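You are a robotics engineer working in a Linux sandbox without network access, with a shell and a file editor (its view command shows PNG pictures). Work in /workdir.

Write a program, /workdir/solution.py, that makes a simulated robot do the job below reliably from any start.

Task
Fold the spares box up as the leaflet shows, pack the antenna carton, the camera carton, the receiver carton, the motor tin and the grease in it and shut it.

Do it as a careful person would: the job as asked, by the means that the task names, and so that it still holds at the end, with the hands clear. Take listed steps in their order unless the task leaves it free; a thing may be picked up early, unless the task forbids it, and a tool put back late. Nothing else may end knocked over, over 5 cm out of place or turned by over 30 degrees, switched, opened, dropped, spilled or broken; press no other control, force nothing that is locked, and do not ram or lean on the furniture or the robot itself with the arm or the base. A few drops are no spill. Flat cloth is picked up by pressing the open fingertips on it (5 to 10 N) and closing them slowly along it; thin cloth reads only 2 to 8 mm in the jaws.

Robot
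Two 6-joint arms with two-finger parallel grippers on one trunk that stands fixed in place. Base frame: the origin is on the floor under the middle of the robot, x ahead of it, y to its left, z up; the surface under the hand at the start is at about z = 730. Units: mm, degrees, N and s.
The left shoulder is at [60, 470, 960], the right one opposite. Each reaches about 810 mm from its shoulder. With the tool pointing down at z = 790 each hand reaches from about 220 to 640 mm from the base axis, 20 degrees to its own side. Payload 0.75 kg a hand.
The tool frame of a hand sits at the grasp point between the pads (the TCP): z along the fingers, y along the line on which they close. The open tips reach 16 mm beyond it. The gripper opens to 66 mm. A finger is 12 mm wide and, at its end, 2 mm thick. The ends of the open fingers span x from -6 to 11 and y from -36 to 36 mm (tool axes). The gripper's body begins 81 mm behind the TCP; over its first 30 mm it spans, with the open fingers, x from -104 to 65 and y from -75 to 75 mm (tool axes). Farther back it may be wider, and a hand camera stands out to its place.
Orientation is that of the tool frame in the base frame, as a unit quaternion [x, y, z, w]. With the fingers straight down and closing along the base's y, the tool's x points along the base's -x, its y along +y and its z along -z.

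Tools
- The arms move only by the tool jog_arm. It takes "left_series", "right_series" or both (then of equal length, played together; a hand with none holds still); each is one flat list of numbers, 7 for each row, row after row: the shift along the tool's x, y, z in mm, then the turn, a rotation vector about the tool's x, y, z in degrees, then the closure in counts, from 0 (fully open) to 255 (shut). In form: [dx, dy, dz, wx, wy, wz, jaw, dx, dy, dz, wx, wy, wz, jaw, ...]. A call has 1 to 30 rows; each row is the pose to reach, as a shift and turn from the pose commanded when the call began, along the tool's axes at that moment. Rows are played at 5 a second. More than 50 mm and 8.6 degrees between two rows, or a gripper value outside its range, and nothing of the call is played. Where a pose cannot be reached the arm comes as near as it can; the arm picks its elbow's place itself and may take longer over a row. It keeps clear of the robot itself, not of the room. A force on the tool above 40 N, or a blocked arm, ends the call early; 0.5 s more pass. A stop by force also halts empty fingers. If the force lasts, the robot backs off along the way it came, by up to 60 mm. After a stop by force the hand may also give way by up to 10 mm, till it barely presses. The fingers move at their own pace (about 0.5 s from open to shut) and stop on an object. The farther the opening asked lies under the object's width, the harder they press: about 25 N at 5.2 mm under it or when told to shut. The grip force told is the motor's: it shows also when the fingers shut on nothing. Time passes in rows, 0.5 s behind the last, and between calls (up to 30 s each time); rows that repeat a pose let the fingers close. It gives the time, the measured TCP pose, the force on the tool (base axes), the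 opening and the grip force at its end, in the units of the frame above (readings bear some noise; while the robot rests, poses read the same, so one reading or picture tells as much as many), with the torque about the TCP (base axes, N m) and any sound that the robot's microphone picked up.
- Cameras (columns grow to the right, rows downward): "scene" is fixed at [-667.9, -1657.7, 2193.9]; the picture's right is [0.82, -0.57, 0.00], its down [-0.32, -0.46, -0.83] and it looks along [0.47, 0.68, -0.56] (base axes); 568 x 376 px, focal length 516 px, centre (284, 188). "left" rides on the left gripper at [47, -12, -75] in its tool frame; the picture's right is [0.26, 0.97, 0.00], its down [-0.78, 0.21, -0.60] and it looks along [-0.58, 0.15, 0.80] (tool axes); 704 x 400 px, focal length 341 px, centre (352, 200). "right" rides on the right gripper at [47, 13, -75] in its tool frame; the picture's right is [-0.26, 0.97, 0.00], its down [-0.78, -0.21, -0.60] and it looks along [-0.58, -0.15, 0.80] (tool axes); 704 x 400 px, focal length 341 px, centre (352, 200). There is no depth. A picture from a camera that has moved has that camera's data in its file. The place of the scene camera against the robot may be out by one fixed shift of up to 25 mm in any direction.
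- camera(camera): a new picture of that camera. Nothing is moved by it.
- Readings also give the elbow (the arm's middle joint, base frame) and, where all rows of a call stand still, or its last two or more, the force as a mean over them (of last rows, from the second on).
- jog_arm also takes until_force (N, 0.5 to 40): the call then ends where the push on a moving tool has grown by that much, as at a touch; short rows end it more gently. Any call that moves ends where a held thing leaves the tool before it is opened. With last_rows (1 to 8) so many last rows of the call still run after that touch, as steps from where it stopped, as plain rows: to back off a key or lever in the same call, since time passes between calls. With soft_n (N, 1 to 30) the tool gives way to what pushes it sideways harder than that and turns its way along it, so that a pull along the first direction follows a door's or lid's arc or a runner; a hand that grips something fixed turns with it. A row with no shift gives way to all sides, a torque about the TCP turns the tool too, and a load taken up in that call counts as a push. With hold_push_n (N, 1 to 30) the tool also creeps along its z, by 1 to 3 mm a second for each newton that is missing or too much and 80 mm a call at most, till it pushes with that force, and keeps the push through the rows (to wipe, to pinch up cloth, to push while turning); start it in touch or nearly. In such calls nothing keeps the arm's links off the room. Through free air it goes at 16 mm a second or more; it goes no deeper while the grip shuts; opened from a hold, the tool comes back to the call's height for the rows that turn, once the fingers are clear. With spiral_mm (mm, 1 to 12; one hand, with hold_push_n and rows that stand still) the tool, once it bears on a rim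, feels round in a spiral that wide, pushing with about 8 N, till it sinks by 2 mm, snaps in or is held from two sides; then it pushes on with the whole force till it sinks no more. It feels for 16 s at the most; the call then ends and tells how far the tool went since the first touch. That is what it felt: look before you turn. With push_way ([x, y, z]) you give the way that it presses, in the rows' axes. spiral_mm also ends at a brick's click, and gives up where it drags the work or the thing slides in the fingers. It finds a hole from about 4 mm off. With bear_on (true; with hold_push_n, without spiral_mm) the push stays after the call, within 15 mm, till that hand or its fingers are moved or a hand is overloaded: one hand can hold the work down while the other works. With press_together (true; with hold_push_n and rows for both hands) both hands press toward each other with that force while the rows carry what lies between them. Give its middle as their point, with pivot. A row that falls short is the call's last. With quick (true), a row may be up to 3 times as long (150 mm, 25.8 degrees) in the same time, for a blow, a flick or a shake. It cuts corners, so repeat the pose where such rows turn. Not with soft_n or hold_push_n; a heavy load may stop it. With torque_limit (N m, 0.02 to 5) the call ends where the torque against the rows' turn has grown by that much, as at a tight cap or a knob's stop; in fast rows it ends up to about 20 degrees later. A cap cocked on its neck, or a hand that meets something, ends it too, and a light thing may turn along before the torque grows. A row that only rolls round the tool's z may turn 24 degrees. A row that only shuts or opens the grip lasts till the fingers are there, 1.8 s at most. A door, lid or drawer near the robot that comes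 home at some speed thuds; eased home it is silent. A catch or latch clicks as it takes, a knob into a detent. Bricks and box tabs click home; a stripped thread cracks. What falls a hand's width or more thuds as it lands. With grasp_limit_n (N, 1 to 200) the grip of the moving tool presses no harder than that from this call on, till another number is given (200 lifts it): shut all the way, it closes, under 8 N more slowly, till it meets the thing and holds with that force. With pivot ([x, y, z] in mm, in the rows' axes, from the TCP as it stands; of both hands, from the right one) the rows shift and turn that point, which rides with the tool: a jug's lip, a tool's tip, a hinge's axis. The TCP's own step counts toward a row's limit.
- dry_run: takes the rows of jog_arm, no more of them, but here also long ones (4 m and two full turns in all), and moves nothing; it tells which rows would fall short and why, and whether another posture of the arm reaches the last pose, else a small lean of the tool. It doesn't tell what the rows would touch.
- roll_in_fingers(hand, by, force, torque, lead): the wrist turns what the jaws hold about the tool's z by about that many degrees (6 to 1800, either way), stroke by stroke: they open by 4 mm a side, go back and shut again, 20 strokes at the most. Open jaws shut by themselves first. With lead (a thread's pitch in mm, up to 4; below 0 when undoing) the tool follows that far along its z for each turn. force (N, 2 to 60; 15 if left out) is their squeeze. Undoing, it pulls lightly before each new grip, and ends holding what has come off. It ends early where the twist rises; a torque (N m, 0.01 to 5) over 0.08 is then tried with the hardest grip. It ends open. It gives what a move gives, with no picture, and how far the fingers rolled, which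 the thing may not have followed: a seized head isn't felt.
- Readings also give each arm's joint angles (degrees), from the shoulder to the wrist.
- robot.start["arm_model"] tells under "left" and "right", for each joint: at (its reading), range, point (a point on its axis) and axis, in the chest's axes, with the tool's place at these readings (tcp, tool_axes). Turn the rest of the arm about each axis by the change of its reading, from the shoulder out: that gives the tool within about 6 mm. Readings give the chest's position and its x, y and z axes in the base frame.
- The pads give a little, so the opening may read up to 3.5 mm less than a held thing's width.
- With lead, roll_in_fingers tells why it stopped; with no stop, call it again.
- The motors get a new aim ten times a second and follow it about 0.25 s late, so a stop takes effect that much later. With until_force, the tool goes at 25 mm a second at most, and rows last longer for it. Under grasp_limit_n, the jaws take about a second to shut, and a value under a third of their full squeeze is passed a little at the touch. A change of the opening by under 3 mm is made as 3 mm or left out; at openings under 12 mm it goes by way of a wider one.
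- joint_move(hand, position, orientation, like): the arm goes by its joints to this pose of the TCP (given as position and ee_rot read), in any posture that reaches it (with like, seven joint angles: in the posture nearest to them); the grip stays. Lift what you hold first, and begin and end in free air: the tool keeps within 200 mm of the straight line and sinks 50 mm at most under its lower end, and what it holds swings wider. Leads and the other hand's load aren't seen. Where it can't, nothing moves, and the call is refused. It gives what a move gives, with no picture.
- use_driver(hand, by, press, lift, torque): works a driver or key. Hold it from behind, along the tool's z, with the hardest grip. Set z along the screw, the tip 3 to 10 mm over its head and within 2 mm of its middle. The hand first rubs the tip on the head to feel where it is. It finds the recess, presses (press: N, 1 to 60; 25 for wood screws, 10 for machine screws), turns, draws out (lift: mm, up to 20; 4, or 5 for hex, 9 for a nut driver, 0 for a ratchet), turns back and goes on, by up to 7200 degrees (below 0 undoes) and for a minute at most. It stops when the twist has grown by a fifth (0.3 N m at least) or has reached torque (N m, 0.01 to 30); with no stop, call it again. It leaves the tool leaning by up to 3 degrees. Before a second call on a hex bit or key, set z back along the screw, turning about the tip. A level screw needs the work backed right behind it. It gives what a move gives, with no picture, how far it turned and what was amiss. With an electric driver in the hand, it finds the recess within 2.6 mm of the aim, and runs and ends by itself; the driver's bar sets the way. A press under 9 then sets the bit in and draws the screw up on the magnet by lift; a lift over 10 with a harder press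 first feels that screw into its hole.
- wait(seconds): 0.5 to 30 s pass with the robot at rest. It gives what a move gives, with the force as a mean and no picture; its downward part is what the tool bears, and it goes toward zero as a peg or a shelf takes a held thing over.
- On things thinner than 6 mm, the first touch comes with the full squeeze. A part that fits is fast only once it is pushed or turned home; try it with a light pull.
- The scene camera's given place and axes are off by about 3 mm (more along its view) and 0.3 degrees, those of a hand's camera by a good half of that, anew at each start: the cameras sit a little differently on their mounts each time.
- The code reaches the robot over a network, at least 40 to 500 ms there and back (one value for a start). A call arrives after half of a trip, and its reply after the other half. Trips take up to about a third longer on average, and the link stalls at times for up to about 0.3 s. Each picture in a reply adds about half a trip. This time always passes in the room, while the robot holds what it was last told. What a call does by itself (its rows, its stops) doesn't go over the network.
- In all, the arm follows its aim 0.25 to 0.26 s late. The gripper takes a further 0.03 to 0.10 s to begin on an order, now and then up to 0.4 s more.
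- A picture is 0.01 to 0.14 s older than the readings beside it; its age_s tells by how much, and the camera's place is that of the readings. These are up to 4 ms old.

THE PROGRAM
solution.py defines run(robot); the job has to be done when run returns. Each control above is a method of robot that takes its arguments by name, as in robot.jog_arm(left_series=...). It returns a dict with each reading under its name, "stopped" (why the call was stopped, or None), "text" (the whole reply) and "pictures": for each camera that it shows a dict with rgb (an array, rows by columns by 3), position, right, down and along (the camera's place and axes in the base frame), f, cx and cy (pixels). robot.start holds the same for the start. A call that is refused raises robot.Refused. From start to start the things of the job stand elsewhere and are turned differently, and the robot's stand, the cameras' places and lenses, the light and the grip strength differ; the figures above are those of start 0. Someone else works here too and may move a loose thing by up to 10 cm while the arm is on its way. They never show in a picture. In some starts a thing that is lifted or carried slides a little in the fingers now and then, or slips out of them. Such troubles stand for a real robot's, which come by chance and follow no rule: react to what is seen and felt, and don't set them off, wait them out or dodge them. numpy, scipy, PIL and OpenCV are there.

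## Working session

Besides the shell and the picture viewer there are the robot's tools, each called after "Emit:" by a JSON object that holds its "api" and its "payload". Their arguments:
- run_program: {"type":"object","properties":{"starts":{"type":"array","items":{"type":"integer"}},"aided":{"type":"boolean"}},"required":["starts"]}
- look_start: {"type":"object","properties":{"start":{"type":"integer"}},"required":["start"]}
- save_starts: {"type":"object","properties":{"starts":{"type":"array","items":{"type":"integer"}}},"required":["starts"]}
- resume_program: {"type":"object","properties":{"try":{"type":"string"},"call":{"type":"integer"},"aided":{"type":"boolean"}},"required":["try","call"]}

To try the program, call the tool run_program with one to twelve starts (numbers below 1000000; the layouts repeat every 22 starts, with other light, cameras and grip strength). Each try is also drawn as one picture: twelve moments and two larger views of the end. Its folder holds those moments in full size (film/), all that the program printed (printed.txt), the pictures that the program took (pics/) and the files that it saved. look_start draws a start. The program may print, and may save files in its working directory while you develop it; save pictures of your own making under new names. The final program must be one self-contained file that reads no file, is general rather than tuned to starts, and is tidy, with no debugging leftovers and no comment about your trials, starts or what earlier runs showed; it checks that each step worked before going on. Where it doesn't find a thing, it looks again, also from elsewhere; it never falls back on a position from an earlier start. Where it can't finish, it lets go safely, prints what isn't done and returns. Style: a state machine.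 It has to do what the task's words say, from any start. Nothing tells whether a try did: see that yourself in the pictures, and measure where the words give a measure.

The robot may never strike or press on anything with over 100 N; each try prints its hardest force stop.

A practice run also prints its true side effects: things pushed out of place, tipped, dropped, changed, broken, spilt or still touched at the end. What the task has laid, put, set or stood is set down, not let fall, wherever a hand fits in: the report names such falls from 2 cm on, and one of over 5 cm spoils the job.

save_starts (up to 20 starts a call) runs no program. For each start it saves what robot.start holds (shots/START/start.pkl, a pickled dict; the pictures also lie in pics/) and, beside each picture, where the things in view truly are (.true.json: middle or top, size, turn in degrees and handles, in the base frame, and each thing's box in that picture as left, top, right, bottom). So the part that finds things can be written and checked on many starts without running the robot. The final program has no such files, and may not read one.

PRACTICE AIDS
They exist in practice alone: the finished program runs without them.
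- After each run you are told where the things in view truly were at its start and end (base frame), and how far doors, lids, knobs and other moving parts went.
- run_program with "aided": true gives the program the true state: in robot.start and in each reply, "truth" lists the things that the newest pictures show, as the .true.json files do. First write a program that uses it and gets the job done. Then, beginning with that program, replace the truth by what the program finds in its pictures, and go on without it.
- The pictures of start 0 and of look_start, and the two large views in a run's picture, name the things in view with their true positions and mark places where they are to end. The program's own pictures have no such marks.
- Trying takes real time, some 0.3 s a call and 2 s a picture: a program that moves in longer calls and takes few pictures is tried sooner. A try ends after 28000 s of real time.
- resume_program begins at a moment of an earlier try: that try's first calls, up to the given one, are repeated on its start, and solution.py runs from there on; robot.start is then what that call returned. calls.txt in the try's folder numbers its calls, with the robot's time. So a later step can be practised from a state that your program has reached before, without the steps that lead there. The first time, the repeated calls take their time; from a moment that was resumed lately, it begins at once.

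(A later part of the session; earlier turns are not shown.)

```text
truly, parts that move: spares box left side turns from 90 (shut) to 0 (open) degrees: 0 at the start, -0.1 to 161.8 on the way, 89.8 at the end; spares box left front ear turns from 90 (shut) to 0 (open) degrees: -0 at the start, -78.9 to 145.9 on the way, 89.6 at the end; spares box right side turns from 90 (shut) to 0 (open) degrees: 0 at the start, 0 to 161.6 on the way, 89.8 at the end; spares box left back ear turns from 90 (shut) to 0 (open) degrees: 0 at the start, -78.9 to 172 on the way, 89.4 at the end; spares box right front ear turns from 90 (shut) to 0 (open) degrees: -0 at the start, -78.9 to 152.5 on the way, 89.6 at the end; spares box front wall turns from 90 (shut) to 0 (open) degrees: -0 at the start, -0.1 to 90.6 on the way, 89.4 at the end; spares box right back ear turns from 90 (shut) to 0 (open) degrees: 0 at the start, -78.8 to 172 on the way, 90.1 at the end; spares box back wall turns from 90 (shut) to 0 (open) degrees: -0 at the start, -0.1 to 90.8 on the way, 87.4 at the end
Trouble while trying to make room for folding: the antenna carton is not well in the fingers
The box is folded, packed and shut.

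start 203: the program ran to its end; ended at 1243 s after 567 calls; force stops 0; side effects: none; picture: runs/074_start203/film.png
truly, at the start (base frame, mm): spares box middle [417.0, 112.0, 731.0], turned -60.0 degrees; antenna carton middle [642.0, -197.0, 740.0], turned 116.0 degrees; spares box inside top [418.0, 113.0, 733.0], turned -60.0 degrees; camera carton middle [402.0, 332.0, 740.0], turned 97.0 degrees; receiver carton middle [536.0, 363.0, 739.0], turned 94.0 degrees; motor tin middle [298.0, -187.0, 741.0], turned -79.0 degrees; grease middle [492.0, -212.0, 740.0], turned 30.0 degrees; spares box right front ear middle [397.0, -26.0, 731.0], turned to -0.0 degrees (shut 90.0, open 0.0); spares box inner wall middle [300.0, 43.0, 731.0], turned to 0.0 degrees (shut 90.0, open 0.0); spares box wall top middle [322.0, 56.0, 731.0], turned to -0.0 degrees (shut 90.0, open 0.0); spares box front wall middle [344.0, 69.0, 731.0], turned to -0.0 degrees (shut 90.0, open 0.0); spares box right side middle [472.0, 17.0, 731.0], turned to 0.0 degrees (shut 90.0, open 0.0); spares box left front ear middle [287.0, 162.0, 731.0], turned to -0.0 degrees (shut 90.0, open 0.0); spares box left side middle [362.0, 206.0, 731.0], turned to 0.0 degrees (shut 90.0, open 0.0); spares box left back ear middle [434.0, 248.0, 731.0], turned to 0.0 degrees (shut 90.0, open 0.0); spares box back wall middle [490.0, 154.0, 731.0], turned to -0.0 degrees (shut 90.0, open 0.0)
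truly, at the end (base frame, mm): spares box middle [330.0, -33.0, 731.0], turned -1.0 degrees; spares box inside top [330.0, -31.0, 733.0], turned -1.0 degrees; race tray middle [368.0, -380.0, 742.0], turned -90.0 degrees; spares box wall top middle [329.0, -91.0, 776.0], turned to 93.7 degrees (shut 90.0, open 0.0); spares box front wall middle [329.0, -95.0, 754.0], turned to 89.4 degrees (shut 90.0, open 0.0); spares box inner wall middle [329.0, -87.0, 754.0], turned to 85.3 degrees (shut 90.0, open 0.0); spares box lid flap middle [329.0, -83.0, 755.0], turned to 85.4 degrees (shut 90.0, open 0.0); spares box left front ear middle [271.0, -90.0, 754.0], turned to 89.6 degrees (shut 90.0, open 0.0); spares box lid middle [330.0, -26.0, 775.0], turned to 94.2 degrees (shut 90.0, open 0.0); spares box back wall middle [330.0, 30.0, 754.0], turned to 87.5 degrees (shut 90.0, open 0.0); spares box right side middle [416.0, -34.0, 754.0], turned to 89.8 degrees (shut 90.0, open 0.0); spares box right lid wing middle [411.0, -29.0, 758.0], turned to 91.2 degrees (shut 90.0, open 0.0); spares box left lid wing middle [251.0, -27.0, 758.0], turned to 100.3 degrees (shut 90.0, open 0.0); spares box left side middle [243.0, -32.0, 754.0], turned to 89.8 degrees (shut 90.0, open 0.0); spares box left back ear middle [269.0, 26.0, 754.0], turned to 90.8 degrees (shut 90.0, open 0.0)
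truly, parts that move: spares box right front ear turns from 90 (shut) to 0 (open) degrees: -0 at the start, -78.8 to 150.5 on the way, 89.6 at the end; spares box inner wall turns from 90 (shut) to 0 (open) degrees: 0 at the start, 0 to 111.3 on the way, 85.3 at the end; spares box wall top turns from 90 (shut) to 0 (open) degrees: -0 at the start, -0.6 to 97.6 on the way, 93.7 at the end; spares box front wall turns from 90 (shut) to 0 (open) degrees: -0 at the start, -0 to 90.6 on the way, 89.4 at the end; spares box right side turns from 90 (shut) to 0 (open) degrees: 0 at the start, 0 to 161.6 on the way, 89.8 at the end; spares box left front ear turns from 90 (shut) to 0 (open) degrees: -0 at the start, -78.9 to 152.4 on the way, 89.6 at the end; spares box left side turns from 90 (shut) to 0 (open) degrees: 0 at the start, -0.1 to 161.6 on the way, 89.8 at the end; spares box left back ear turns from 90 (shut) to 0 (open) degrees: 0 at the start, -78.8 to 172 on the way, 90.8 at the end
The box is folded, packed and shut.

start 204: the program ran to its end; ended at 1121 s after 541 calls; force stops 0; side effects: none; picture: runs/074_start204/film.png
truly, at the start (base frame, mm): spares box middle [322.0, 60.0, 731.0], turned -90.0 degrees; antenna carton middle [547.0, -234.0, 740.0], turned 53.0 degrees; spares box inside top [324.0, 60.0, 733.0], turned -90.0 degrees; camera carton middle [442.0, 286.0, 740.0], turned 54.0 degrees; receiver carton middle [334.0, 242.0, 739.0], turned 167.0 degrees; motor tin middle [316.0, -153.0, 741.0], turned -92.0 degrees; grease middle [427.0, -118.0, 740.0], turned 28.0 degrees; spares box left back ear middle [406.0, 168.0, 731.0], turned to 0.0 degrees (shut 90.0, open 0.0); spares box left side middle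 [323.0, 169.0, 731.0], turned to 0.0 degrees (shut 90.0, open 0.0); spares box left lid wing middle [489.0, 157.0, 731.0], turned to 0.0 degrees (shut 90.0, open 0.0); spares box left front ear middle [236.0, 170.0, 731.0], turned to -0.0 degrees (shut 90.0, open 0.0); spares box back wall middle [406.0, 59.0, 731.0], turned to -0.0 degrees (shut 90.0, open 0.0); spares box right front ear middle [235.0, -48.0, 731.0], turned to -0.0 degrees (shut 90.0, open 0.0); spares box lid middle [485.0, 59.0, 731.0], turned to -0.0 degrees (shut 90.0, open 0.0); spares box right side middle [321.0, -49.0, 731.0], turned to 0.0 degrees (shut 90.0, open 0.0); spares box front wall middle [238.0, 61.0, 731.0], turned to -0.0 degrees (shut 90.0, open 0.0)
truly, at the end (base frame, mm): spares box middle [326.0, -34.0, 731.0], turned 0.0 degrees; spares box inside top [326.0, -33.0, 733.0], turned 0.0 degrees; race tray middle [268.0, -380.0, 742.0], turned -90.0 degrees; spares box wall top middle [326.0, -93.0, 776.0], turned to 92.5 degrees (shut 90.0, open 0.0); spares box front wall middle [326.0, -96.0, 754.0], turned to 89.4 degrees (shut 90.0, open 0.0); spares box inner wall middle [326.0, -89.0, 754.0], turned to 86.6 degrees (shut 90.0, open 0.0); spares box lid flap middle [326.0, -85.0, 755.0], turned to 85.3 degrees (shut 90.0, open 0.0); spares box left front ear middle [268.0, -93.0, 754.0], turned to 89.6 degrees (shut 90.0, open 0.0); spares box lid middle [326.0, -27.0, 775.0], turned to 94.3 degrees (shut 90.0, open 0.0); spares box back wall middle [326.0, 28.0, 754.0], turned to 87.3 degrees (shut 90.0, open 0.0); spares box left side middle [240.0, -35.0, 754.0], turned to 89.9 degrees (shut 90.0, open 0.0); spares box right side middle [413.0, -34.0, 754.0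], turned to 89.7 degrees (shut 90.0, open 0.0); spares box left lid wing middle [244.0, -30.0, 758.0], turned to 89.8 degrees (shut 90.0, open 0.0); spares box right lid wing middle [408.0, -29.0, 758.0], turned to 90.1 degrees (shut 90.0, open 0.0); spares box left back ear middle [265.0, 24.0, 754.0], turned to 89.4 degrees (shut 90.0, open 0.0)
truly, parts that move: spares box left back ear turns from 90 (shut) to 0 (open) degrees: 0 at the start, -78.9 to 172 on the way, 89.4 at the end; spares box left side turns from 90 (shut) to 0 (open) degrees: 0 at the start, -0.1 to 161.6 on the way, 89.9 at the end; spares box left lid wing turns from 90 (shut) to 0 (open) degrees: 0 at the start, 0 to 163.6 on the way, 89.8 at the end; spares box left front ear turns from 90 (shut) to 0 (open) degrees: -0 at the start, -78.9 to 148.8 on the way, 89.6 at the end; spares box back wall turns from 90 (shut) to 0 (open) degrees: -0 at the start, -0.4 to 90.7 on the way, 87.3 at the end; spares box right front ear turns from 90 (shut) to 0 (open) degrees: -0 at the start, -78.4 to 151.6 on the way, 89.6 at the end; spares box lid turns from 90 (shut) to 0 (open) degrees: -0 at the start, -0.3 to 94.3 on the way, 94.3 at the end; spares box right side turns from 90 (shut) to 0 (open) degrees: 0 at the start, 0 to 161.1 on the way, 89.7 at the end
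The box is folded, packed and shut.

start 205: the program ran to its end; ended at 1236 s after 593 calls; force stops 0; side effects: none; picture: runs/074_start205/film.png
truly, at the start (base frame, mm): spares box middle [313.0, 99.0, 731.0], turned -117.0 degrees; antenna carton middle [521.0, -192.0, 740.0], turned -143.0 degrees; spares box inside top [314.0, 98.0, 733.0], turned -117.0 degrees; camera carton middle [528.0, 261.0, 740.0], turned -156.0 degrees; receiver carton middle [356.0, 348.0, 739.0], turned 70.0 degrees; motor tin middle [312.0, -107.0, 741.0], turned -87.0 degrees; grease middle [411.0, -196.0, 740.0], turned 111.0 degrees; spares box left side middle [362.0, 196.0, 731.0], turned to 0.0 degrees (shut 90.0, open 0.0); spares box front wall middle [238.0, 137.0, 731.0], turned to -0.0 degrees (shut 90.0, open 0.0); spares box left front ear middle [285.0, 235.0, 731.0], turned to -0.0 degrees (shut 90.0, open 0.0); spares box wall top middle [215.0, 149.0, 731.0], turned to -0.0 degrees (shut 90.0, open 0.0); spares box back wall middle [388.0, 61.0, 731.0], turned to -0.0 degrees (shut 90.0, open 0.0); spares box left back ear middle [437.0, 158.0, 731.0], turned to 0.0 degrees (shut 90.0, open 0.0); spares box inner wall middle [192.0, 160.0, 731.0], turned to 0.0 degrees (shut 90.0, open 0.0); spares box right side middle [264.0, 1.0, 731.0], turned to 0.0 degrees (shut 90.0, open 0.0); spares box right back ear middle [338.0, -36.0, 731.0], turned to 0.0 degrees (shut 90.0, open 0.0)
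truly, at the end (base frame, mm): spares box middle [322.0, -31.0, 731.0], turned 1.0 degrees; spares box inside top [322.0, -30.0, 733.0], turned 1.0 degrees; race tray middle [268.0, -330.0, 742.0], turned -90.0 degrees; spares box wall top middle [323.0, -90.0, 776.0], turned to 94.1 degrees (shut 90.0, open 0.0); spares box front wall middle [323.0, -93.0, 754.0], turned to 89.4 degrees (shut 90.0, open 0.0); spares box inner wall middle [323.0, -86.0, 754.0], turned to 85.0 degrees (shut 90.0, open 0.0); spares box left front ear middle [265.0, -90.0, 754.0], turned to 89.6 degrees (shut 90.0, open 0.0); spares box lid flap middle [323.0, -82.0, 753.0], turned to 84.1 degrees (shut 90.0, open 0.0); spares box lid middle [322.0, -24.0, 774.0], turned to 95.5 degrees (shut 90.0, open 0.0); spares box back wall middle [321.0, 31.0, 754.0], turned to 87.4 degrees (shut 90.0, open 0.0); spares box right side middle [409.0, -30.0, 754.0], turned to 89.8 degrees (shut 90.0, open 0.0); spares box right lid wing middle [401.0, -25.0, 757.0], turned to 99.0 degrees (shut 90.0, open 0.0); spares box left side middle [235.0, -32.0, 754.0], turned to 89.8 degrees (shut 90.0, open 0.0); spares box left back ear middle [260.0, 27.0, 754.0], turned to 89.4 degrees (shut 90.0, open 0.0); spares box left lid wing middle [243.0, -27.0, 757.0], turned to 100.3 degrees (shut 90.0, open 0.0); box leaflet middle [702.0, 245.0, 863.0], turned -83.0 degrees
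truly, parts that move: spares box left side turns from 90 (shut) to 0 (open) degrees: 0 at the start, -0.1 to 161.4 on the way, 89.8 at the end; spares box front wall turns from 90 (shut) to 0 (open) degrees: -0 at the start, -0 to 90.6 on the way, 89.4 at the end; spares box left front ear turns from 90 (shut) to 0 (open) degrees: -0 at the start, -78.9 to 151.8 on the way, 89.6 at the end; spares box wall top turns from 90 (shut) to 0 (open) degrees: -0 at the start, -0 to 97.5 on the way, 94.1 at the end; spares box back wall turns from 90 (shut) to 0 (open) degrees: -0 at the start, -0.2 to 90.6 on the way, 87.4 at the end; spares box left back ear turns from 90 (shut) to 0 (open) degrees: 0 at the start, -78.9 to 172 on the way, 89.4 at the end; spares box inner wall turns from 90 (shut) to 0 (open) degrees: 0 at the start, -1.5 to 110.1 on the way, 85 at the end; spares box right side turns from 90 (shut) to 0 (open) degrees: 0 at the start, -0.1 to 161.7 on the way, 89.8 at the end
Trouble while trying to pack the spares: the motor tin is not well in the fingers
The box is folded, packed and shut.

start 206: the program ran to its end; ended at 1402 s after 673 calls; force stops 0; side effects: none; picture: runs/074_start206/film.png
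truly, at the start (base frame, mm): spares box middle [304.0, 112.0, 731.0], turned -109.0 degrees; antenna carton middle [350.0, -247.0, 740.0], turned 80.0 degrees; spares box inside top [306.0, 112.0, 733.0], turned -109.0 degrees; camera carton middle [339.0, 300.0, 740.0], turned -122.0 degrees; receiver carton middle [470.0, 269.0, 739.0], turned -137.0 degrees; motor tin middle [405.0, -129.0, 741.0], turned -40.0 degrees; grease middle [418.0, -203.0, 740.0], turned -121.0 degrees; spares box left side middle [340.0, 215.0, 731.0], turned to 0.0 degrees (shut 90.0, open 0.0); spares box left back ear middle [419.0, 187.0, 731.0], turned to 0.0 degrees (shut 90.0, open 0.0); spares box left front ear middle [258.0, 244.0, 731.0], turned to -0.0 degrees (shut 90.0, open 0.0); spares box back wall middle [383.0, 84.0, 731.0], turned to -0.0 degrees (shut 90.0, open 0.0); spares box front wall middle [224.0, 140.0, 731.0], turned to -0.0 degrees (shut 90.0, open 0.0); spares box left lid wing middle [493.0, 150.0, 731.0], turned to 0.0 degrees (shut 90.0, open 0.0); spares box right back ear middle [347.0, -18.0, 731.0], turned to 0.0 degrees (shut 90.0, open 0.0); spares box wall top middle [200.0, 149.0, 731.0], turned to -0.0 degrees (shut 90.0, open 0.0); spares box right lid wing middle [428.0, -36.0, 731.0], turned to 0.0 degrees (shut 90.0, open 0.0)
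truly, at the end (base frame, mm): spares box middle [328.0, -36.0, 731.0], turned 1.0 degrees; race tray middle [268.0, -380.0, 742.0], turned -90.0 degrees; spares box wall top middle [329.0, -95.0, 776.0], turned to 94.0 degrees (shut 90.0, open 0.0); spares box front wall middle [329.0, -98.0, 754.0], turned to 89.4 degrees (shut 90.0, open 0.0); spares box lid flap middle [329.0, -86.0, 765.0], turned to 89.2 degrees (shut 90.0, open 0.0); spares box inner wall middle [329.0, -91.0, 754.0], turned to 85.1 degrees (shut 90.0, open 0.0); spares box left front ear middle [271.0, -95.0, 754.0], turned to 89.6 degrees (shut 90.0, open 0.0); spares box lid middle [328.0, -29.0, 780.0], turned to 89.6 degrees (shut 90.0, open 0.0); spares box left lid wing middle [247.0, -33.0, 764.0], turned to 92.5 degrees (shut 90.0, open 0.0); spares box left side middle [242.0, -37.0, 754.0], turned to 89.7 degrees (shut 90.0, open 0.0); spares box right lid wing middle [410.0, -31.0, 764.0], turned to 90.8 degrees (shut 90.0, open 0.0); spares box back wall middle [327.0, 27.0, 754.0], turned to 86.9 degrees (shut 90.0, open 0.0); spares box right side middle [415.0, -35.0, 754.0], turned to 89.7 degrees (shut 90.0, open 0.0); spares box left back ear middle [266.0, 22.0, 754.0], turned to 89.3 degrees (shut 90.0, open 0.0)
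truly, parts that move: spares box left side turns from 90 (shut) to 0 (open) degrees: 0 at the start, -0.1 to 161.6 on the way, 89.7 at the end; spares box left back ear turns from 90 (shut) to 0 (open) degrees: 0 at the start, -78.9 to 172 on the way, 89.3 at the end; spares box left front ear turns from 90 (shut) to 0 (open) degrees: -0 at the start, -78.9 to 150.7 on the way, 89.6 at the end; spares box back wall turns from 90 (shut) to 0 (open) degrees: -0 at the start, -0.2 to 91 on the way, 86.9 at the end; spares box front wall turns from 90 (shut) to 0 (open) degrees: -0 at the start, -0 to 90.6 on the way, 89.4 at the end; spares box left lid wing turns from 90 (shut) to 0 (open) degrees: 0 at the start, 0 to 168.2 on the way, 92.5 at the end; spares box right back ear turns from 90 (shut) to 0 (open) degrees: 0 at the start, -78.9 to 172 on the way, 90.6 at the end; spares box wall top turns from 90 (shut) to 0 (open) degrees: -0 at the start, -1 to 95 on the way, 94 at the end
The box is folded, packed and shut.

start 207: the program ran to its end; ended at 1200 s after 560 calls; force stops 0; side effects: none; picture: runs/074_start207/film.png
truly, at the start (base frame, mm): spares box middle [341.0, 108.0, 731.0], turned -65.0 degrees; antenna carton middle [532.0, -78.0, 740.0], turned 34.0 degrees; spares box inside top [342.0, 109.0, 733.0], turned -65.0 degrees; camera carton middle [348.0, 329.0, 740.0], turned -67.0 degrees; receiver carton middle [426.0, 341.0, 739.0], turned -27.0 degrees; motor tin middle [389.0, -97.0, 741.0], turned -158.0 degrees; grease middle [440.0, -240.0, 740.0], turned -39.0 degrees; spares box right front ear middle [308.0, -27.0, 731.0], turned to -0.0 degrees (shut 90.0, open 0.0); spares box left back ear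 middle [371.0, 242.0, 731.0], turned to 0.0 degrees (shut 90.0, open 0.0); spares box right side middle [387.0, 9.0, 731.0], turned to 0.0 degrees (shut 90.0, open 0.0); spares box left side middle [295.0, 207.0, 731.0], turned to 0.0 degrees (shut 90.0, open 0.0); spares box back wall middle [417.0, 144.0, 731.0], turned to -0.0 degrees (shut 90.0, open 0.0); spares box left lid wing middle [450.0, 268.0, 731.0], turned to 0.0 degrees (shut 90.0, open 0.0); spares box lid middle [489.0, 177.0, 731.0], turned to -0.0 degrees (shut 90.0, open 0.0); spares box left front ear middle [216.0, 171.0, 731.0], turned to -0.0 degrees (shut 90.0, open 0.0); spares box right back ear middle [462.0, 45.0, 731.0], turned to 0.0 degrees (shut 90.0, open 0.0)
truly, at the end (base frame, mm): spares box middle [332.0, -34.0, 731.0], turned 0.0 degrees; spares box inside top [332.0, -32.0, 733.0], turned 0.0 degrees; race tray middle [318.0, -330.0, 742.0], turned -90.0 degrees; spares box wall top middle [332.0, -92.0, 777.0], turned to 82.1 degrees (shut 90.0, open 0.0); spares box front wall middle [332.0, -95.0, 754.0], turned to 89.4 degrees (shut 90.0, open 0.0); spares box inner wall middle [332.0, -88.0, 755.0], turned to 96.9 degrees (shut 90.0, open 0.0); spares box lid flap middle [332.0, -84.0, 754.0], turned to 85.0 degrees (shut 90.0, open 0.0); spares box left front ear middle [274.0, -92.0, 754.0], turned to 89.6 degrees (shut 90.0, open 0.0); spares box lid middle [332.0, -27.0, 774.0], turned to 94.6 degrees (shut 90.0, open 0.0); spares box back wall middle [332.0, 29.0, 754.0], turned to 87.4 degrees (shut 90.0, open 0.0); spares box right side middle [418.0, -34.0, 754.0], turned to 89.8 degrees (shut 90.0, open 0.0); spares box left side middle [245.0, -33.0, 754.0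], turned to 89.9 degrees (shut 90.0, open 0.0); spares box left lid wing middle [253.0, -29.0, 758.0], turned to 100.4 degrees (shut 90.0, open 0.0); spares box right lid wing middle [413.0, -29.0, 758.0], turned to 90.7 degrees (shut 90.0, open 0.0); spares box left back ear middle [271.0, 25.0, 754.0], turned to 89.4 degrees (shut 90.0, open 0.0); box leaflet middle [739.0, 155.0, 863.0], turned -83.0 degrees
truly, parts that move: spares box right front ear turns from 90 (shut) to 0 (open) degrees: -0 at the start, -78.9 to 152.4 on the way, 89.6 at the end; spares box left back ear turns from 90 (shut) to 0 (open) degrees: 0 at the start, -78.8 to 172 on the way, 89.4 at the end; spares box right side turns from 90 (shut) to 0 (open) degrees: 0 at the start, 0 to 161.4 on the way, 89.8 at the end; spares box left side turns from 90 (shut) to 0 (open) degrees: 0 at the start, 0 to 161.4 on the way, 89.9 at the end; spares box back wall turns from 90 (shut) to 0 (open) degrees: -0 at the start, -0.2 to 90.7 on the way, 87.4 at the end; spares box left lid wing turns from 90 (shut) to 0 (open) degrees: 0 at the start, 0 to 172 on the way, 100.4 at the end; spares box lid turns from 90 (shut) to 0 (open) degrees: -0 at the start, -0.2 to 94.6 on the way, 94.6 at the end; spares box left front ear turns from 90 (shut) to 0 (open) degrees: -0 at the start, -78.9 to 149.6 on the way, 89.6 at the end
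The box is folded, packed and shut.

start 208: the program ran to its end; ended at 1265 s after 557 calls; force stops 0; side effects: none; picture: runs/074_start208/film.png
truly, at the start (base frame, mm): spares box middle [303.0, 109.0, 731.0], turned -120.0 degrees; antenna carton middle [401.0, -105.0, 740.0], turned 174.0 degrees; spares box inside top [305.0, 108.0, 733.0], turned -120.0 degrees; camera carton middle [307.0, 357.0, 740.0], turned -132.0 degrees; receiver carton middle [489.0, 314.0, 739.0], turned -126.0 degrees; motor tin middle [377.0, -277.0, 741.0], turned -135.0 degrees; grease middle [373.0, -159.0, 740.0], turned 82.0 degrees; spares box right back ear middle [321.0, -27.0, 731.0], turned to 0.0 degrees (shut 90.0, open 0.0); spares box left side middle [358.0, 203.0, 731.0], turned to 0.0 degrees (shut 90.0, open 0.0); spares box right side middle [248.0, 15.0, 731.0], turned to 0.0 degrees (shut 90.0, open 0.0); spares box right lid wing middle [397.0, -60.0, 731.0], turned to 0.0 degrees (shut 90.0, open 0.0); spares box left front ear middle [283.0, 247.0, 731.0], turned to -0.0 degrees (shut 90.0, open 0.0); spares box left back ear middle [430.0, 161.0, 731.0], turned to 0.0 degrees (shut 90.0, open 0.0); spares box front wall middle [231.0, 151.0, 731.0], turned to -0.0 degrees (shut 90.0, open 0.0); spares box back wall middle [376.0, 67.0, 731.0], turned to -0.0 degrees (shut 90.0, open 0.0); spares box lid middle [444.0, 27.0, 731.0], turned to -0.0 degrees (shut 90.0, open 0.0)
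truly, at the end (base frame, mm): spares box middle [334.0, -35.0, 731.0], turned 1.0 degrees; spares box inside top [334.0, -33.0, 733.0], turned 1.0 degrees; race tray middle [268.0, -380.0, 742.0], turned -90.0 degrees; spares box wall top middle [336.0, -94.0, 776.0], turned to 93.9 degrees (shut 90.0, open 0.0); spares box front wall middle [336.0, -97.0, 754.0], turned to 89.4 degrees (shut 90.0, open 0.0); spares box inner wall middle [336.0, -90.0, 754.0], turned to 85.2 degrees (shut 90.0, open 0.0); spares box left front ear middle [278.0, -95.0, 754.0], turned to 89.6 degrees (shut 90.0, open 0.0); spares box lid flap middle [335.0, -85.0, 753.0], turned to 84.3 degrees (shut 90.0, open 0.0); spares box lid middle [334.0, -28.0, 774.0], turned to 95.3 degrees (shut 90.0, open 0.0); spares box back wall middle [333.0, 28.0, 754.0], turned to 87.4 degrees (shut 90.0, open 0.0); spares box left side middle [248.0, -37.0, 754.0], turned to 89.8 degrees (shut 90.0, open 0.0); spares box left lid wing middle [253.0, -31.0, 757.0], turned to 91.1 degrees (shut 90.0, open 0.0); spares box right side middle [421.0, -33.0, 754.0], turned to 89.8 degrees (shut 90.0, open 0.0); spares box right lid wing middle [416.0, -28.0, 757.0], turned to 91.2 degrees (shut 90.0, open 0.0); spares box left back ear middle [272.0, 22.0, 754.0], turned to 89.7 degrees (shut 90.0, open 0.0)
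truly, parts that move: spares box right back ear turns from 90 (shut) to 0 (open) degrees: 0 at the start, -78.9 to 172 on the way, 90 at the end; spares box left side turns from 90 (shut) to 0 (open) degrees: 0 at the start, -0.1 to 161.6 on the way, 89.8 at the end; spares box right side turns from 90 (shut) to 0 (open) degrees: 0 at the start, 0 to 161.8 on the way, 89.8 at the end; spares box right lid wing turns from 90 (shut) to 0 (open) degrees: 0 at the start, 0 to 165.1 on the way, 91.2 at the end; spares box left front ear turns from 90 (shut) to 0 (open) degrees: -0 at the start, -78.9 to 150.3 on the way, 89.6 at the end; spares box left back ear turns from 90 (shut) to 0 (open) degrees: 0 at the start, -78.9 to 172 on the way, 89.7 at the end; spares box front wall turns from 90 (shut) to 0 (open) degrees: -0 at the start, -0 to 90.6 on the way, 89.4 at the end; spares box back wall turns from 90 (shut) to 0 (open) degrees: -0 at the start, -0.1 to 90.7 on the way, 87.4 at the end
Trouble while trying to make room for folding: stopped in row 12 (right hand): the held thing left the tool; the commanded pose is now the measured one
Trouble while trying to pack the spares: the fingers did not get down beside the antenna carton
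The box is folded, packed and shut.

start 209: the program ran to its end; ended at 1386 s after 585 calls; force stops 0; side effects: none; picture: runs/074_start209/film.png
truly, at the start (base frame, mm): spares box middle [328.0, 70.0, 731.0], turned -118.0 degrees; antenna carton middle [584.0, -138.0, 740.0], turned -13.0 degrees; spares box inside top [330.0, 69.0, 733.0], turned -118.0 degrees; camera carton middle [509.0, 265.0, 740.0], turned -26.0 degrees; receiver carton middle [387.0, 317.0, 739.0], turned -142.0 degrees; motor tin middle [308.0, -131.0, 741.0], turned 73.0 degrees; grease middle [401.0, -166.0, 740.0], turned 56.0 degrees; spares box left front ear middle [303.0, 207.0, 731.0], turned to -0.0 degrees (shut 90.0, open 0.0); spares box left side middle [379.0, 166.0, 731.0], turned to 0.0 degrees (shut 90.0, open 0.0); spares box left back ear middle [453.0, 127.0, 731.0], turned to 0.0 degrees (shut 90.0, open 0.0); spares box front wall middle [254.0, 110.0, 731.0], turned to -0.0 degrees (shut 90.0, open 0.0); spares box wall top middle [231.0, 122.0, 731.0], turned to -0.0 degrees (shut 90.0, open 0.0); spares box inner wall middle [208.0, 134.0, 731.0], turned to -0.0 degrees (shut 90.0, open 0.0); spares box back wall middle [402.0, 31.0, 731.0], turned to -0.0 degrees (shut 90.0, open 0.0); spares box right side middle [277.0, -26.0, 731.0], turned to 0.0 degrees (shut 90.0, open 0.0); spares box left lid wing middle [521.0, 79.0, 731.0], turned to 0.0 degrees (shut 90.0, open 0.0)
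truly, at the end (base frame, mm): spares box middle [329.0, -33.0, 731.0], turned -1.0 degrees; spares box inside top [329.0, -32.0, 733.0], turned -1.0 degrees; race tray middle [318.0, -380.0, 742.0], turned -90.0 degrees; spares box wall top middle [328.0, -92.0, 776.0], turned to 93.7 degrees (shut 90.0, open 0.0); spares box front wall middle [328.0, -95.0, 754.0], turned to 89.4 degrees (shut 90.0, open 0.0); spares box inner wall middle [328.0, -88.0, 754.0], turned to 85.4 degrees (shut 90.0, open 0.0); spares box lid flap middle [328.0, -84.0, 756.0], turned to 85.8 degrees (shut 90.0, open 0.0); spares box left front ear middle [270.0, -91.0, 754.0], turned to 89.6 degrees (shut 90.0, open 0.0); spares box back wall middle [330.0, 29.0, 754.0], turned to 87.3 degrees (shut 90.0, open 0.0); spares box lid middle [329.0, -26.0, 775.0], turned to 93.8 degrees (shut 90.0, open 0.0); spares box left back ear middle [269.0, 26.0, 754.0], turned to 90.0 degrees (shut 90.0, open 0.0); spares box right side middle [416.0, -35.0, 754.0], turned to 89.8 degrees (shut 90.0, open 0.0); spares box right lid wing middle [411.0, -30.0, 759.0], turned to 91.9 degrees (shut 90.0, open 0.0); spares box left side middle [242.0, -32.0, 754.0], turned to 89.8 degrees (shut 90.0, open 0.0); spares box left lid wing middle [247.0, -27.0, 759.0], turned to 91.1 degrees (shut 90.0, open 0.0); box leaflet middle [731.0, 148.0, 863.0], turned -82.0 degrees
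truly, parts that move: spares box left front ear turns from 90 (shut) to 0 (open) degrees: -0 at the start, -78.9 to 152 on the way, 89.6 at the end; spares box left side turns from 90 (shut) to 0 (open) degrees: 0 at the start, 0 to 161.6 on the way, 89.8 at the end; spares box left back ear turns from 90 (shut) to 0 (open) degrees: 0 at the start, -78.9 to 172.1 on the way, 90 at the end; spares box front wall turns from 90 (shut) to 0 (open) degrees: -0 at the start, -0.1 to 90.6 on the way, 89.4 at the end; spares box wall top turns from 90 (shut) to 0 (open) degrees: -0 at the start, -0 to 97.6 on the way, 93.7 at the end; spares box inner wall turns from 90 (shut) to 0 (open) degrees: -0 at the start, -1.8 to 110.8 on the way, 85.4 at the end; spares box back wall turns from 90 (shut) to 0 (open) degrees: -0 at the start, -0.3 to 90.9 on the way, 87.3 at the end; spares box right side turns from 90 (shut) to 0 (open) degrees: 0 at the start, -0.1 to 161.1 on the way, 89.8 at the end
The box is folded, packed and shut.

start 210: the program ran to its end; ended at 1685 s after 708 calls; force stops 1, the hardest at 40 N; side effects: none; picture: runs/074_start210/film.png
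truly, at the start (base frame, mm): spares box middle [315.0, 42.0, 731.0], turned -67.0 degrees; antenna carton middle [488.0, -126.0, 740.0], turned 122.0 degrees; spares box inside top [317.0, 42.0, 733.0], turned -67.0 degrees; camera carton middle [452.0, 325.0, 740.0], turned 91.0 degrees; receiver carton middle [401.0, 259.0, 739.0], turned 17.0 degrees; motor tin middle [383.0, -235.0, 741.0], turned 108.0 degrees; grease middle [564.0, -152.0, 740.0], turned 144.0 degrees; spares box left back ear middle [349.0, 175.0, 731.0], turned to 0.0 degrees (shut 90.0, open 0.0); spares box left side middle [272.0, 142.0, 731.0], turned to 0.0 degrees (shut 90.0, open 0.0); spares box back wall middle [393.0, 75.0, 731.0], turned to -0.0 degrees (shut 90.0, open 0.0); spares box right front ear middle [279.0, -93.0, 731.0], turned to -0.0 degrees (shut 90.0, open 0.0); spares box left lid wing middle [428.0, 198.0, 731.0], turned to 0.0 degrees (shut 90.0, open 0.0); spares box right side middle [359.0, -59.0, 731.0], turned to 0.0 degrees (shut 90.0, open 0.0); spares box left front ear middle [192.0, 107.0, 731.0], turned to -0.0 degrees (shut 90.0, open 0.0); spares box lid middle [465.0, 107.0, 731.0], turned to -0.0 degrees (shut 90.0, open 0.0); spares box front wall middle [238.0, 8.0, 731.0], turned to -0.0 degrees (shut 90.0, open 0.0)
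truly, at the end (base frame, mm): spares box middle [326.0, -39.0, 731.0], turned -1.0 degrees; spares box inside top [326.0, -37.0, 733.0], turned -1.0 degrees; race tray middle [268.0, -380.0, 742.0], turned -90.0 degrees; spares box wall top middle [325.0, -98.0, 777.0], turned to 90.4 degrees (shut 90.0, open 0.0); spares box front wall middle [325.0, -101.0, 754.0], turned to 89.3 degrees (shut 90.0, open 0.0); spares box inner wall middle [325.0, -94.0, 754.0], turned to 88.7 degrees (shut 90.0, open 0.0); spares box left front ear middle [267.0, -96.0, 754.0], turned to 89.6 degrees (shut 90.0, open 0.0); spares box lid flap middle [325.0, -89.0, 753.0], turned to 84.2 degrees (shut 90.0, open 0.0); spares box lid middle [326.0, -32.0, 774.0], turned to 95.4 degrees (shut 90.0, open 0.0); spares box back wall middle [328.0, 24.0, 754.0], turned to 87.4 degrees (shut 90.0, open 0.0); spares box right side middle [413.0, -41.0, 754.0], turned to 89.8 degrees (shut 90.0, open 0.0); spares box left side middle [240.0, -37.0, 754.0], turned to 89.9 degrees (shut 90.0, open 0.0); spares box left back ear middle [267.0, 21.0, 754.0], turned to 89.8 degrees (shut 90.0, open 0.0); spares box right lid wing middle [408.0, -36.0, 757.0], turned to 91.8 degrees (shut 90.0, open 0.0); spares box left lid wing middle [245.0, -32.0, 757.0], turned to 92.2 degrees (shut 90.0, open 0.0)
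truly, parts that move: spares box left back ear turns from 90 (shut) to 0 (open) degrees: 0 at the start, -78.9 to 172 on the way, 89.8 at the end; spares box left side turns from 90 (shut) to 0 (open) degrees: 0 at the start, -0.1 to 161.5 on the way, 89.9 at the end; spares box back wall turns from 90 (shut) to 0 (open) degrees: -0 at the start, -0.1 to 90.9 on the way, 87.4 at the end; spares box right front ear turns from 90 (shut) to 0 (open) degrees: -0 at the start, -78.9 to 149.5 on the way, 89.6 at the end; spares box left lid wing turns from 90 (shut) to 0 (open) degrees: 0 at the start, 0 to 161.5 on the way, 92.2 at the end; spares box right side turns from 90 (shut) to 0 (open) degrees: 0 at the start, 0 to 161.9 on the way, 89.8 at the end; spares box left front ear turns from 90 (shut) to 0 (open) degrees: -0 at the start, -78.9 to 151.5 on the way, 89.6 at the end; spares box lid turns from 90 (shut) to 0 (open) degrees: -0 at the start, -0.3 to 95.4 on the way, 95.4 at the end
Trouble while trying to crease the lid's flap: stopped in row 6 (left hand): the force on the tool passed its limit at 40 N (the readings are from after the stop); the commanded pose is now the measured one
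The box is folded, packed and shut.

start 211: the program ran to its end; ended at 1334 s after 613 calls; force stops 1, the hardest at 40 N; side effects: none; picture: runs/074_start211/film.png
truly, at the start (base frame, mm): spares box middle [369.0, 60.0, 731.0], turned -78.0 degrees; antenna carton middle [406.0, -144.0, 740.0], turned -11.0 degrees; spares box inside top [371.0, 60.0, 733.0], turned -78.0 degrees; camera carton middle [626.0, 300.0, 740.0], turned -178.0 degrees; receiver carton middle [427.0, 270.0, 739.0], turned 29.0 degrees; motor tin middle [581.0, -152.0, 741.0], turned 175.0 degrees; grease middle [481.0, -224.0, 740.0], turned -106.0 degrees; spares box right side middle [391.0, -47.0, 731.0], turned to 0.0 degrees (shut 90.0, open 0.0); spares box right front ear middle [306.0, -64.0, 731.0], turned to -0.0 degrees (shut 90.0, open 0.0); spares box left side middle [347.0, 167.0, 731.0], turned to 0.0 degrees (shut 90.0, open 0.0); spares box left front ear middle [262.0, 149.0, 731.0], turned to -0.0 degrees (shut 90.0, open 0.0); spares box right back ear middle [473.0, -29.0, 731.0], turned to 0.0 degrees (shut 90.0, open 0.0); spares box front wall middle [286.0, 43.0, 731.0], turned to -0.0 degrees (shut 90.0, open 0.0); spares box left back ear middle [429.0, 184.0, 731.0], turned to 0.0 degrees (shut 90.0, open 0.0); spares box wall top middle [261.0, 37.0, 731.0], turned to -0.0 degrees (shut 90.0, open 0.0); spares box back wall middle [451.0, 77.0, 731.0], turned to -0.0 degrees (shut 90.0, open 0.0)
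truly, at the end (base frame, mm): spares box middle [325.0, -41.0, 731.0], turned 0.0 degrees; spares box inside top [325.0, -39.0, 733.0], turned 0.0 degrees; race tray middle [368.0, -380.0, 742.0], turned -90.0 degrees; spares box wall top middle [326.0, -99.0, 776.0], turned to 93.9 degrees (shut 90.0, open 0.0); spares box front wall middle [326.0, -102.0, 754.0], turned to 89.4 degrees (shut 90.0, open 0.0); spares box inner wall middle [326.0, -95.0, 754.0], turned to 85.2 degrees (shut 90.0, open 0.0); spares box lid flap middle [326.0, -91.0, 756.0], turned to 85.6 degrees (shut 90.0, open 0.0); spares box left front ear middle [268.0, -99.0, 754.0], turned to 89.6 degrees (shut 90.0, open 0.0); spares box lid middle [325.0, -34.0, 775.0], turned to 94.0 degrees (shut 90.0, open 0.0); spares box back wall middle [325.0, 22.0, 754.0], turned to 87.3 degrees (shut 90.0, open 0.0); spares box left lid wing middle [246.0, -36.0, 759.0], turned to 100.5 degrees (shut 90.0, open 0.0); spares box left side middle [239.0, -41.0, 754.0], turned to 90.0 degrees (shut 90.0, open 0.0); spares box right side middle [412.0, -40.0, 754.0], turned to 89.8 degrees (shut 90.0, open 0.0); spares box right lid wing middle [408.0, -36.0, 759.0], turned to 89.8 degrees (shut 90.0, open 0.0); spares box left back ear middle [264.0, 18.0, 754.0], turned to 89.4 degrees (shut 90.0, open 0.0)
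truly, parts that move: spares box right side turns from 90 (shut) to 0 (open) degrees: 0 at the start, 0 to 161.7 on the way, 89.8 at the end; spares box right front ear turns from 90 (shut) to 0 (open) degrees: -0 at the start, -78.9 to 149.8 on the way, 89.6 at the end; spares box left side turns from 90 (shut) to 0 (open) degrees: 0 at the start, -0.1 to 161.6 on the way, 90 at the end; spares box left front ear turns from 90 (shut) to 0 (open) degrees: -0 at the start, -78.9 to 150.3 on the way, 89.6 at the end; spares box right back ear turns from 90 (shut) to 0 (open) degrees: 0 at the start, -78.9 to 172 on the way, 90.8 at the end; spares box front wall turns from 90 (shut) to 0 (open) degrees: -0 at the start, -0 to 90.6 on the way, 89.4 at the end; spares box left back ear turns from 90 (shut) to 0 (open) degrees: 0 at the start, -78.8 to 172 on the way, 89.4 at the end; spares box wall top turns from 90 (shut) to 0 (open) degrees: -0 at the start, -0 to 96.5 on the way, 93.9 at the end
Trouble while trying to crease the lid's wings: stopped in row 6 (left hand): the force on the tool passed its limit at 40 N (the readings are from after the stop); the commanded pose is now the measured one
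The box is folded, packed and shut.
```

View /workdir/runs/074_start206/film.png

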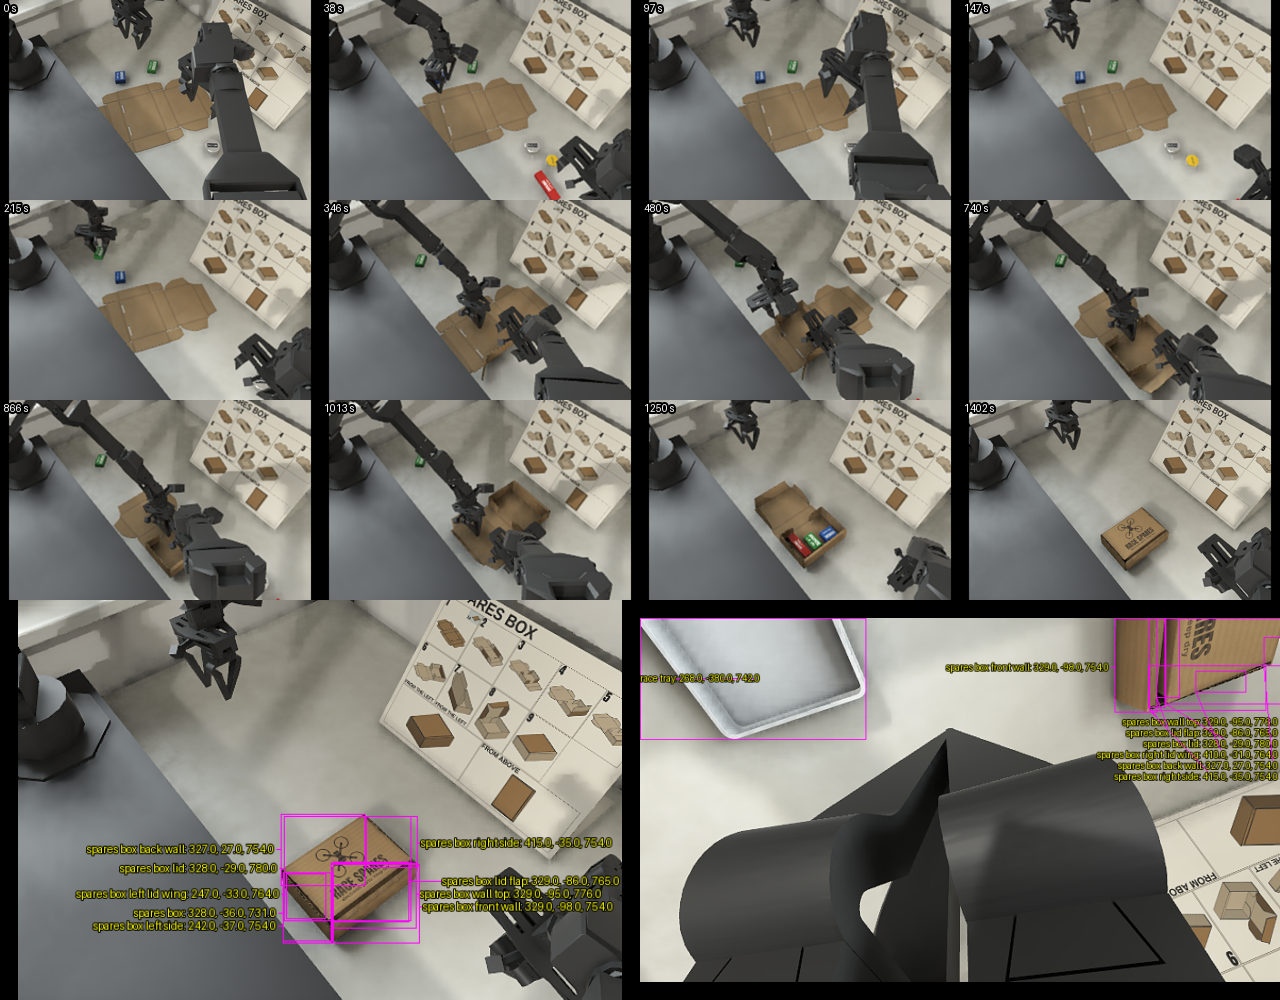

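```bash
cd /workdir; ls runs/074_start206/pics | grep -v json | tail -22 | tr '\n' ' '; echo; tail -75 runs/074_start206/calls.txt | cut -c1-90 | awk '{printf "%s | ", $0}' | cut -c1-3500
```

```text
520_left.png 530_right.png 537_right.png 550_right.png 560_right.png 572_left.png 590_left.png 603_left.png 606_right.png 620_right.png 623_left.png 638_left.png 640_left.png 654_left.png 657_right.png 672_right.png 680_right.png 685_left.png 688_right.png 703_right.png 719_left.png 732_left.png 
599 1243.0 s jog_arm | 600 1243.1 s camera | 601 1245.0 s jog_arm | 602 1246.0 s jog_arm | 603 1247.1 s jog_arm | 604 1248.3 s jog_arm | 605 1250.0 s jog_arm | 606 1251.8 s jog_arm | 607 1256.2 s jog_arm | 608 1257.2 s jog_arm | 609 1258.2 s jog_arm | 610 1259.1 s jog_arm | 611 1260.5 s jog_arm | 612 1263.1 s jog_arm | 613 1267.6 s jog_arm | 614 1267.7 s camera | 615 1272.4 s jog_arm | 616 1275.3 s jog_arm | 617 1276.1 s jog_arm | 618 1277.0 s jog_arm | 619 1278.5 s jog_arm | 620 1279.3 s jog_arm | 621 1283.0 s jog_arm | 622 1283.1 s camera | 623 1287.7 s jog_arm | 624 1288.8 s jog_arm | 625 1291.6 s jog_arm | 626 1295.9 s jog_arm | 627 1296.0 s camera | 628 1301.3 s jog_arm | 629 1304.9 s jog_arm | 630 1305.0 s camera | 631 1306.5 s jog_arm | 632 1307.5 s jog_arm | 633 1308.6 s jog_arm | 634 1309.8 s jog_arm | 635 1311.4 s jog_arm | 636 1313.3 s jog_arm | 637 1318.7 s jog_arm | 638 1319.8 s jog_arm | 639 1320.8 s jog_arm | 640 1321.8 s jog_arm | 641 1323.3 s jog_arm | 642 1325.9 s jog_arm | 643 1330.4 s jog_arm | 644 1330.5 s camera | 645 1335.4 s jog_arm | 646 1338.6 s jog_arm | 647 1339.5 s jog_arm | 648 1340.3 s jog_arm | 649 1341.7 s jog_arm | 650 1342.6 s jog_arm | 651 1343.4 s jog_arm | 652 1345.6 s jog_arm | 653 1346.7 s jog_arm | 654 1347.5 s jog_arm | 655 1350.3 s jog_arm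 | 656 1353.4 s jog_arm | 657 1355.6 s jog_arm | 658 1358.1 s jog_arm | 659 1360.5 s jog_arm | 660 1360.7 s camera | 661 1365.2 s jog_arm | 662 1371.8 s jog_arm | 663 1374.6 s jog_arm | 664 1377.7 s jog_arm | 665 1380.7 s jog_arm | 666 1382.1 s jog_arm | 667 1383.6 s jog_arm | 668 1387.0 s jog_arm | 669 1389.9 s jog_arm | 670 1392.9 s jog_arm | 671 1397.2 s jog_arm | 672 1397.3 s camera | 673 1402.1 s jog_arm | 
```

```bash
cd /workdir && python - <<'E'
import cv2,numpy as np,glob
a=cv2.imread('runs/074_start206/pics/703_right.png'); b=cv2.imread('runs/074_start206/pics/732_left.png')
c=cv2.imread(sorted(glob.glob('runs/074_start208/pics/*_left.png'))[-1]); d=cv2.imread('runs/074_start206/pics/719_left.png')
f=lambda x:cv2.resize(x[20:320,130:580],None,fx=1.3,fy=1.3)
cv2.imwrite('dev/v.png',np.vstack([np.hstack([f(a),f(d)]),np.hstack([f(b),f(c)])]))
E
grep -A16 "== SHUT 1" runs/073_start149/trace.txt | sed -E 's/(antenna|camera|receiver|motor|grease)=\S+ \S+ \S+//g' | cut -c1-190
```

```text
== SHUT 1 at call 619
#620 1309s inspect/look |L e=[-1.7 0.8 -2.1] F=[-5 8 -1] g=66.1
  #621 fit trust=0.995 0.2s err=[-0.2 -0.0 0.1] LFE:84/90 RFE:85/90 LBE:97/91 RBE:89/91 IW:89/94 BW:16/0 LID:2/0 LW:96/99
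#622 1314s shut/go/go |L e=[0.6 1.0 0.5] F=[-3 2 5] g=0.0
#623 1315s shut/go/go |L e=[1.0 -0.5 -0.5] F=[-4 2 5] g=0.0
#624 1316s shut/go/go |L e=[0.0 -0.5 -0.8] F=[5 -2 -6] g=0.0
#625 1322s shut |L e=[-1.6 28.2 38.2] F=[1 -0 3] g=46.7 LID=11 BW=91
#626 1325s shut |L e=[0.3 1.8 0.0] F=[-4 14 9] g=60.4 WT=86 IW=94 RBE=95 LID=63
#627 1328s shut |L e=[-1.2 -1.5 1.2] F=[-2 5 3] g=60.8 |R e=[-0.0 -0.4 -0.6] F=[-1 -1 -4] g=0.0 box=[331 -32 731]@90      LBE=94 FW=89 FLAP=62
#628 1331s shut |L e=[-5.4 -5.4 0.9] F=[-3 10 6] g=57.8 |R e=[-1.0 1.9 1.2] F=[1 -3 2] g=0.0 box=[330 -36 731]@91      LBE=92 RBE=92 LID=79 BW=88 FLAP=126
#629 1333s shut |L e=[-6.4 -4.6 -4.8] F=[-2 3 5] g=58.5 |R e=[-0.2 -0.9 -1.6] F=[4 5 -6] g=0.0 LBE=89 RBE=89 LID=87 BW=87 FLAP=91
#630 1334s shut |L e=[-7.0 -3.7 -2.0] F=[-6 7 9] g=55.5 box=[328 -35 731]@91   RBE=92 LID=94 BW=90 FLAP=86
#631 1338s shut |L e=[-1.1 -0.5 -1.1] F=[6 -8 -3] g=66.1  BW=87
#632 1340s let_go/rest/go |L e=[-0.2 -0.4 -0.3] F=[8 -3 -1] g=66.1
#633 1344s let_go/rest/go |R e=[-2.1 -2.0 0.7] F=[6 3 -2] g=0.0
== SHUT 2 at call 633
#634 1348s inspect/look |L e=[0.9 -1.6 1.6] F=[-7 14 -4] g=66.1
```

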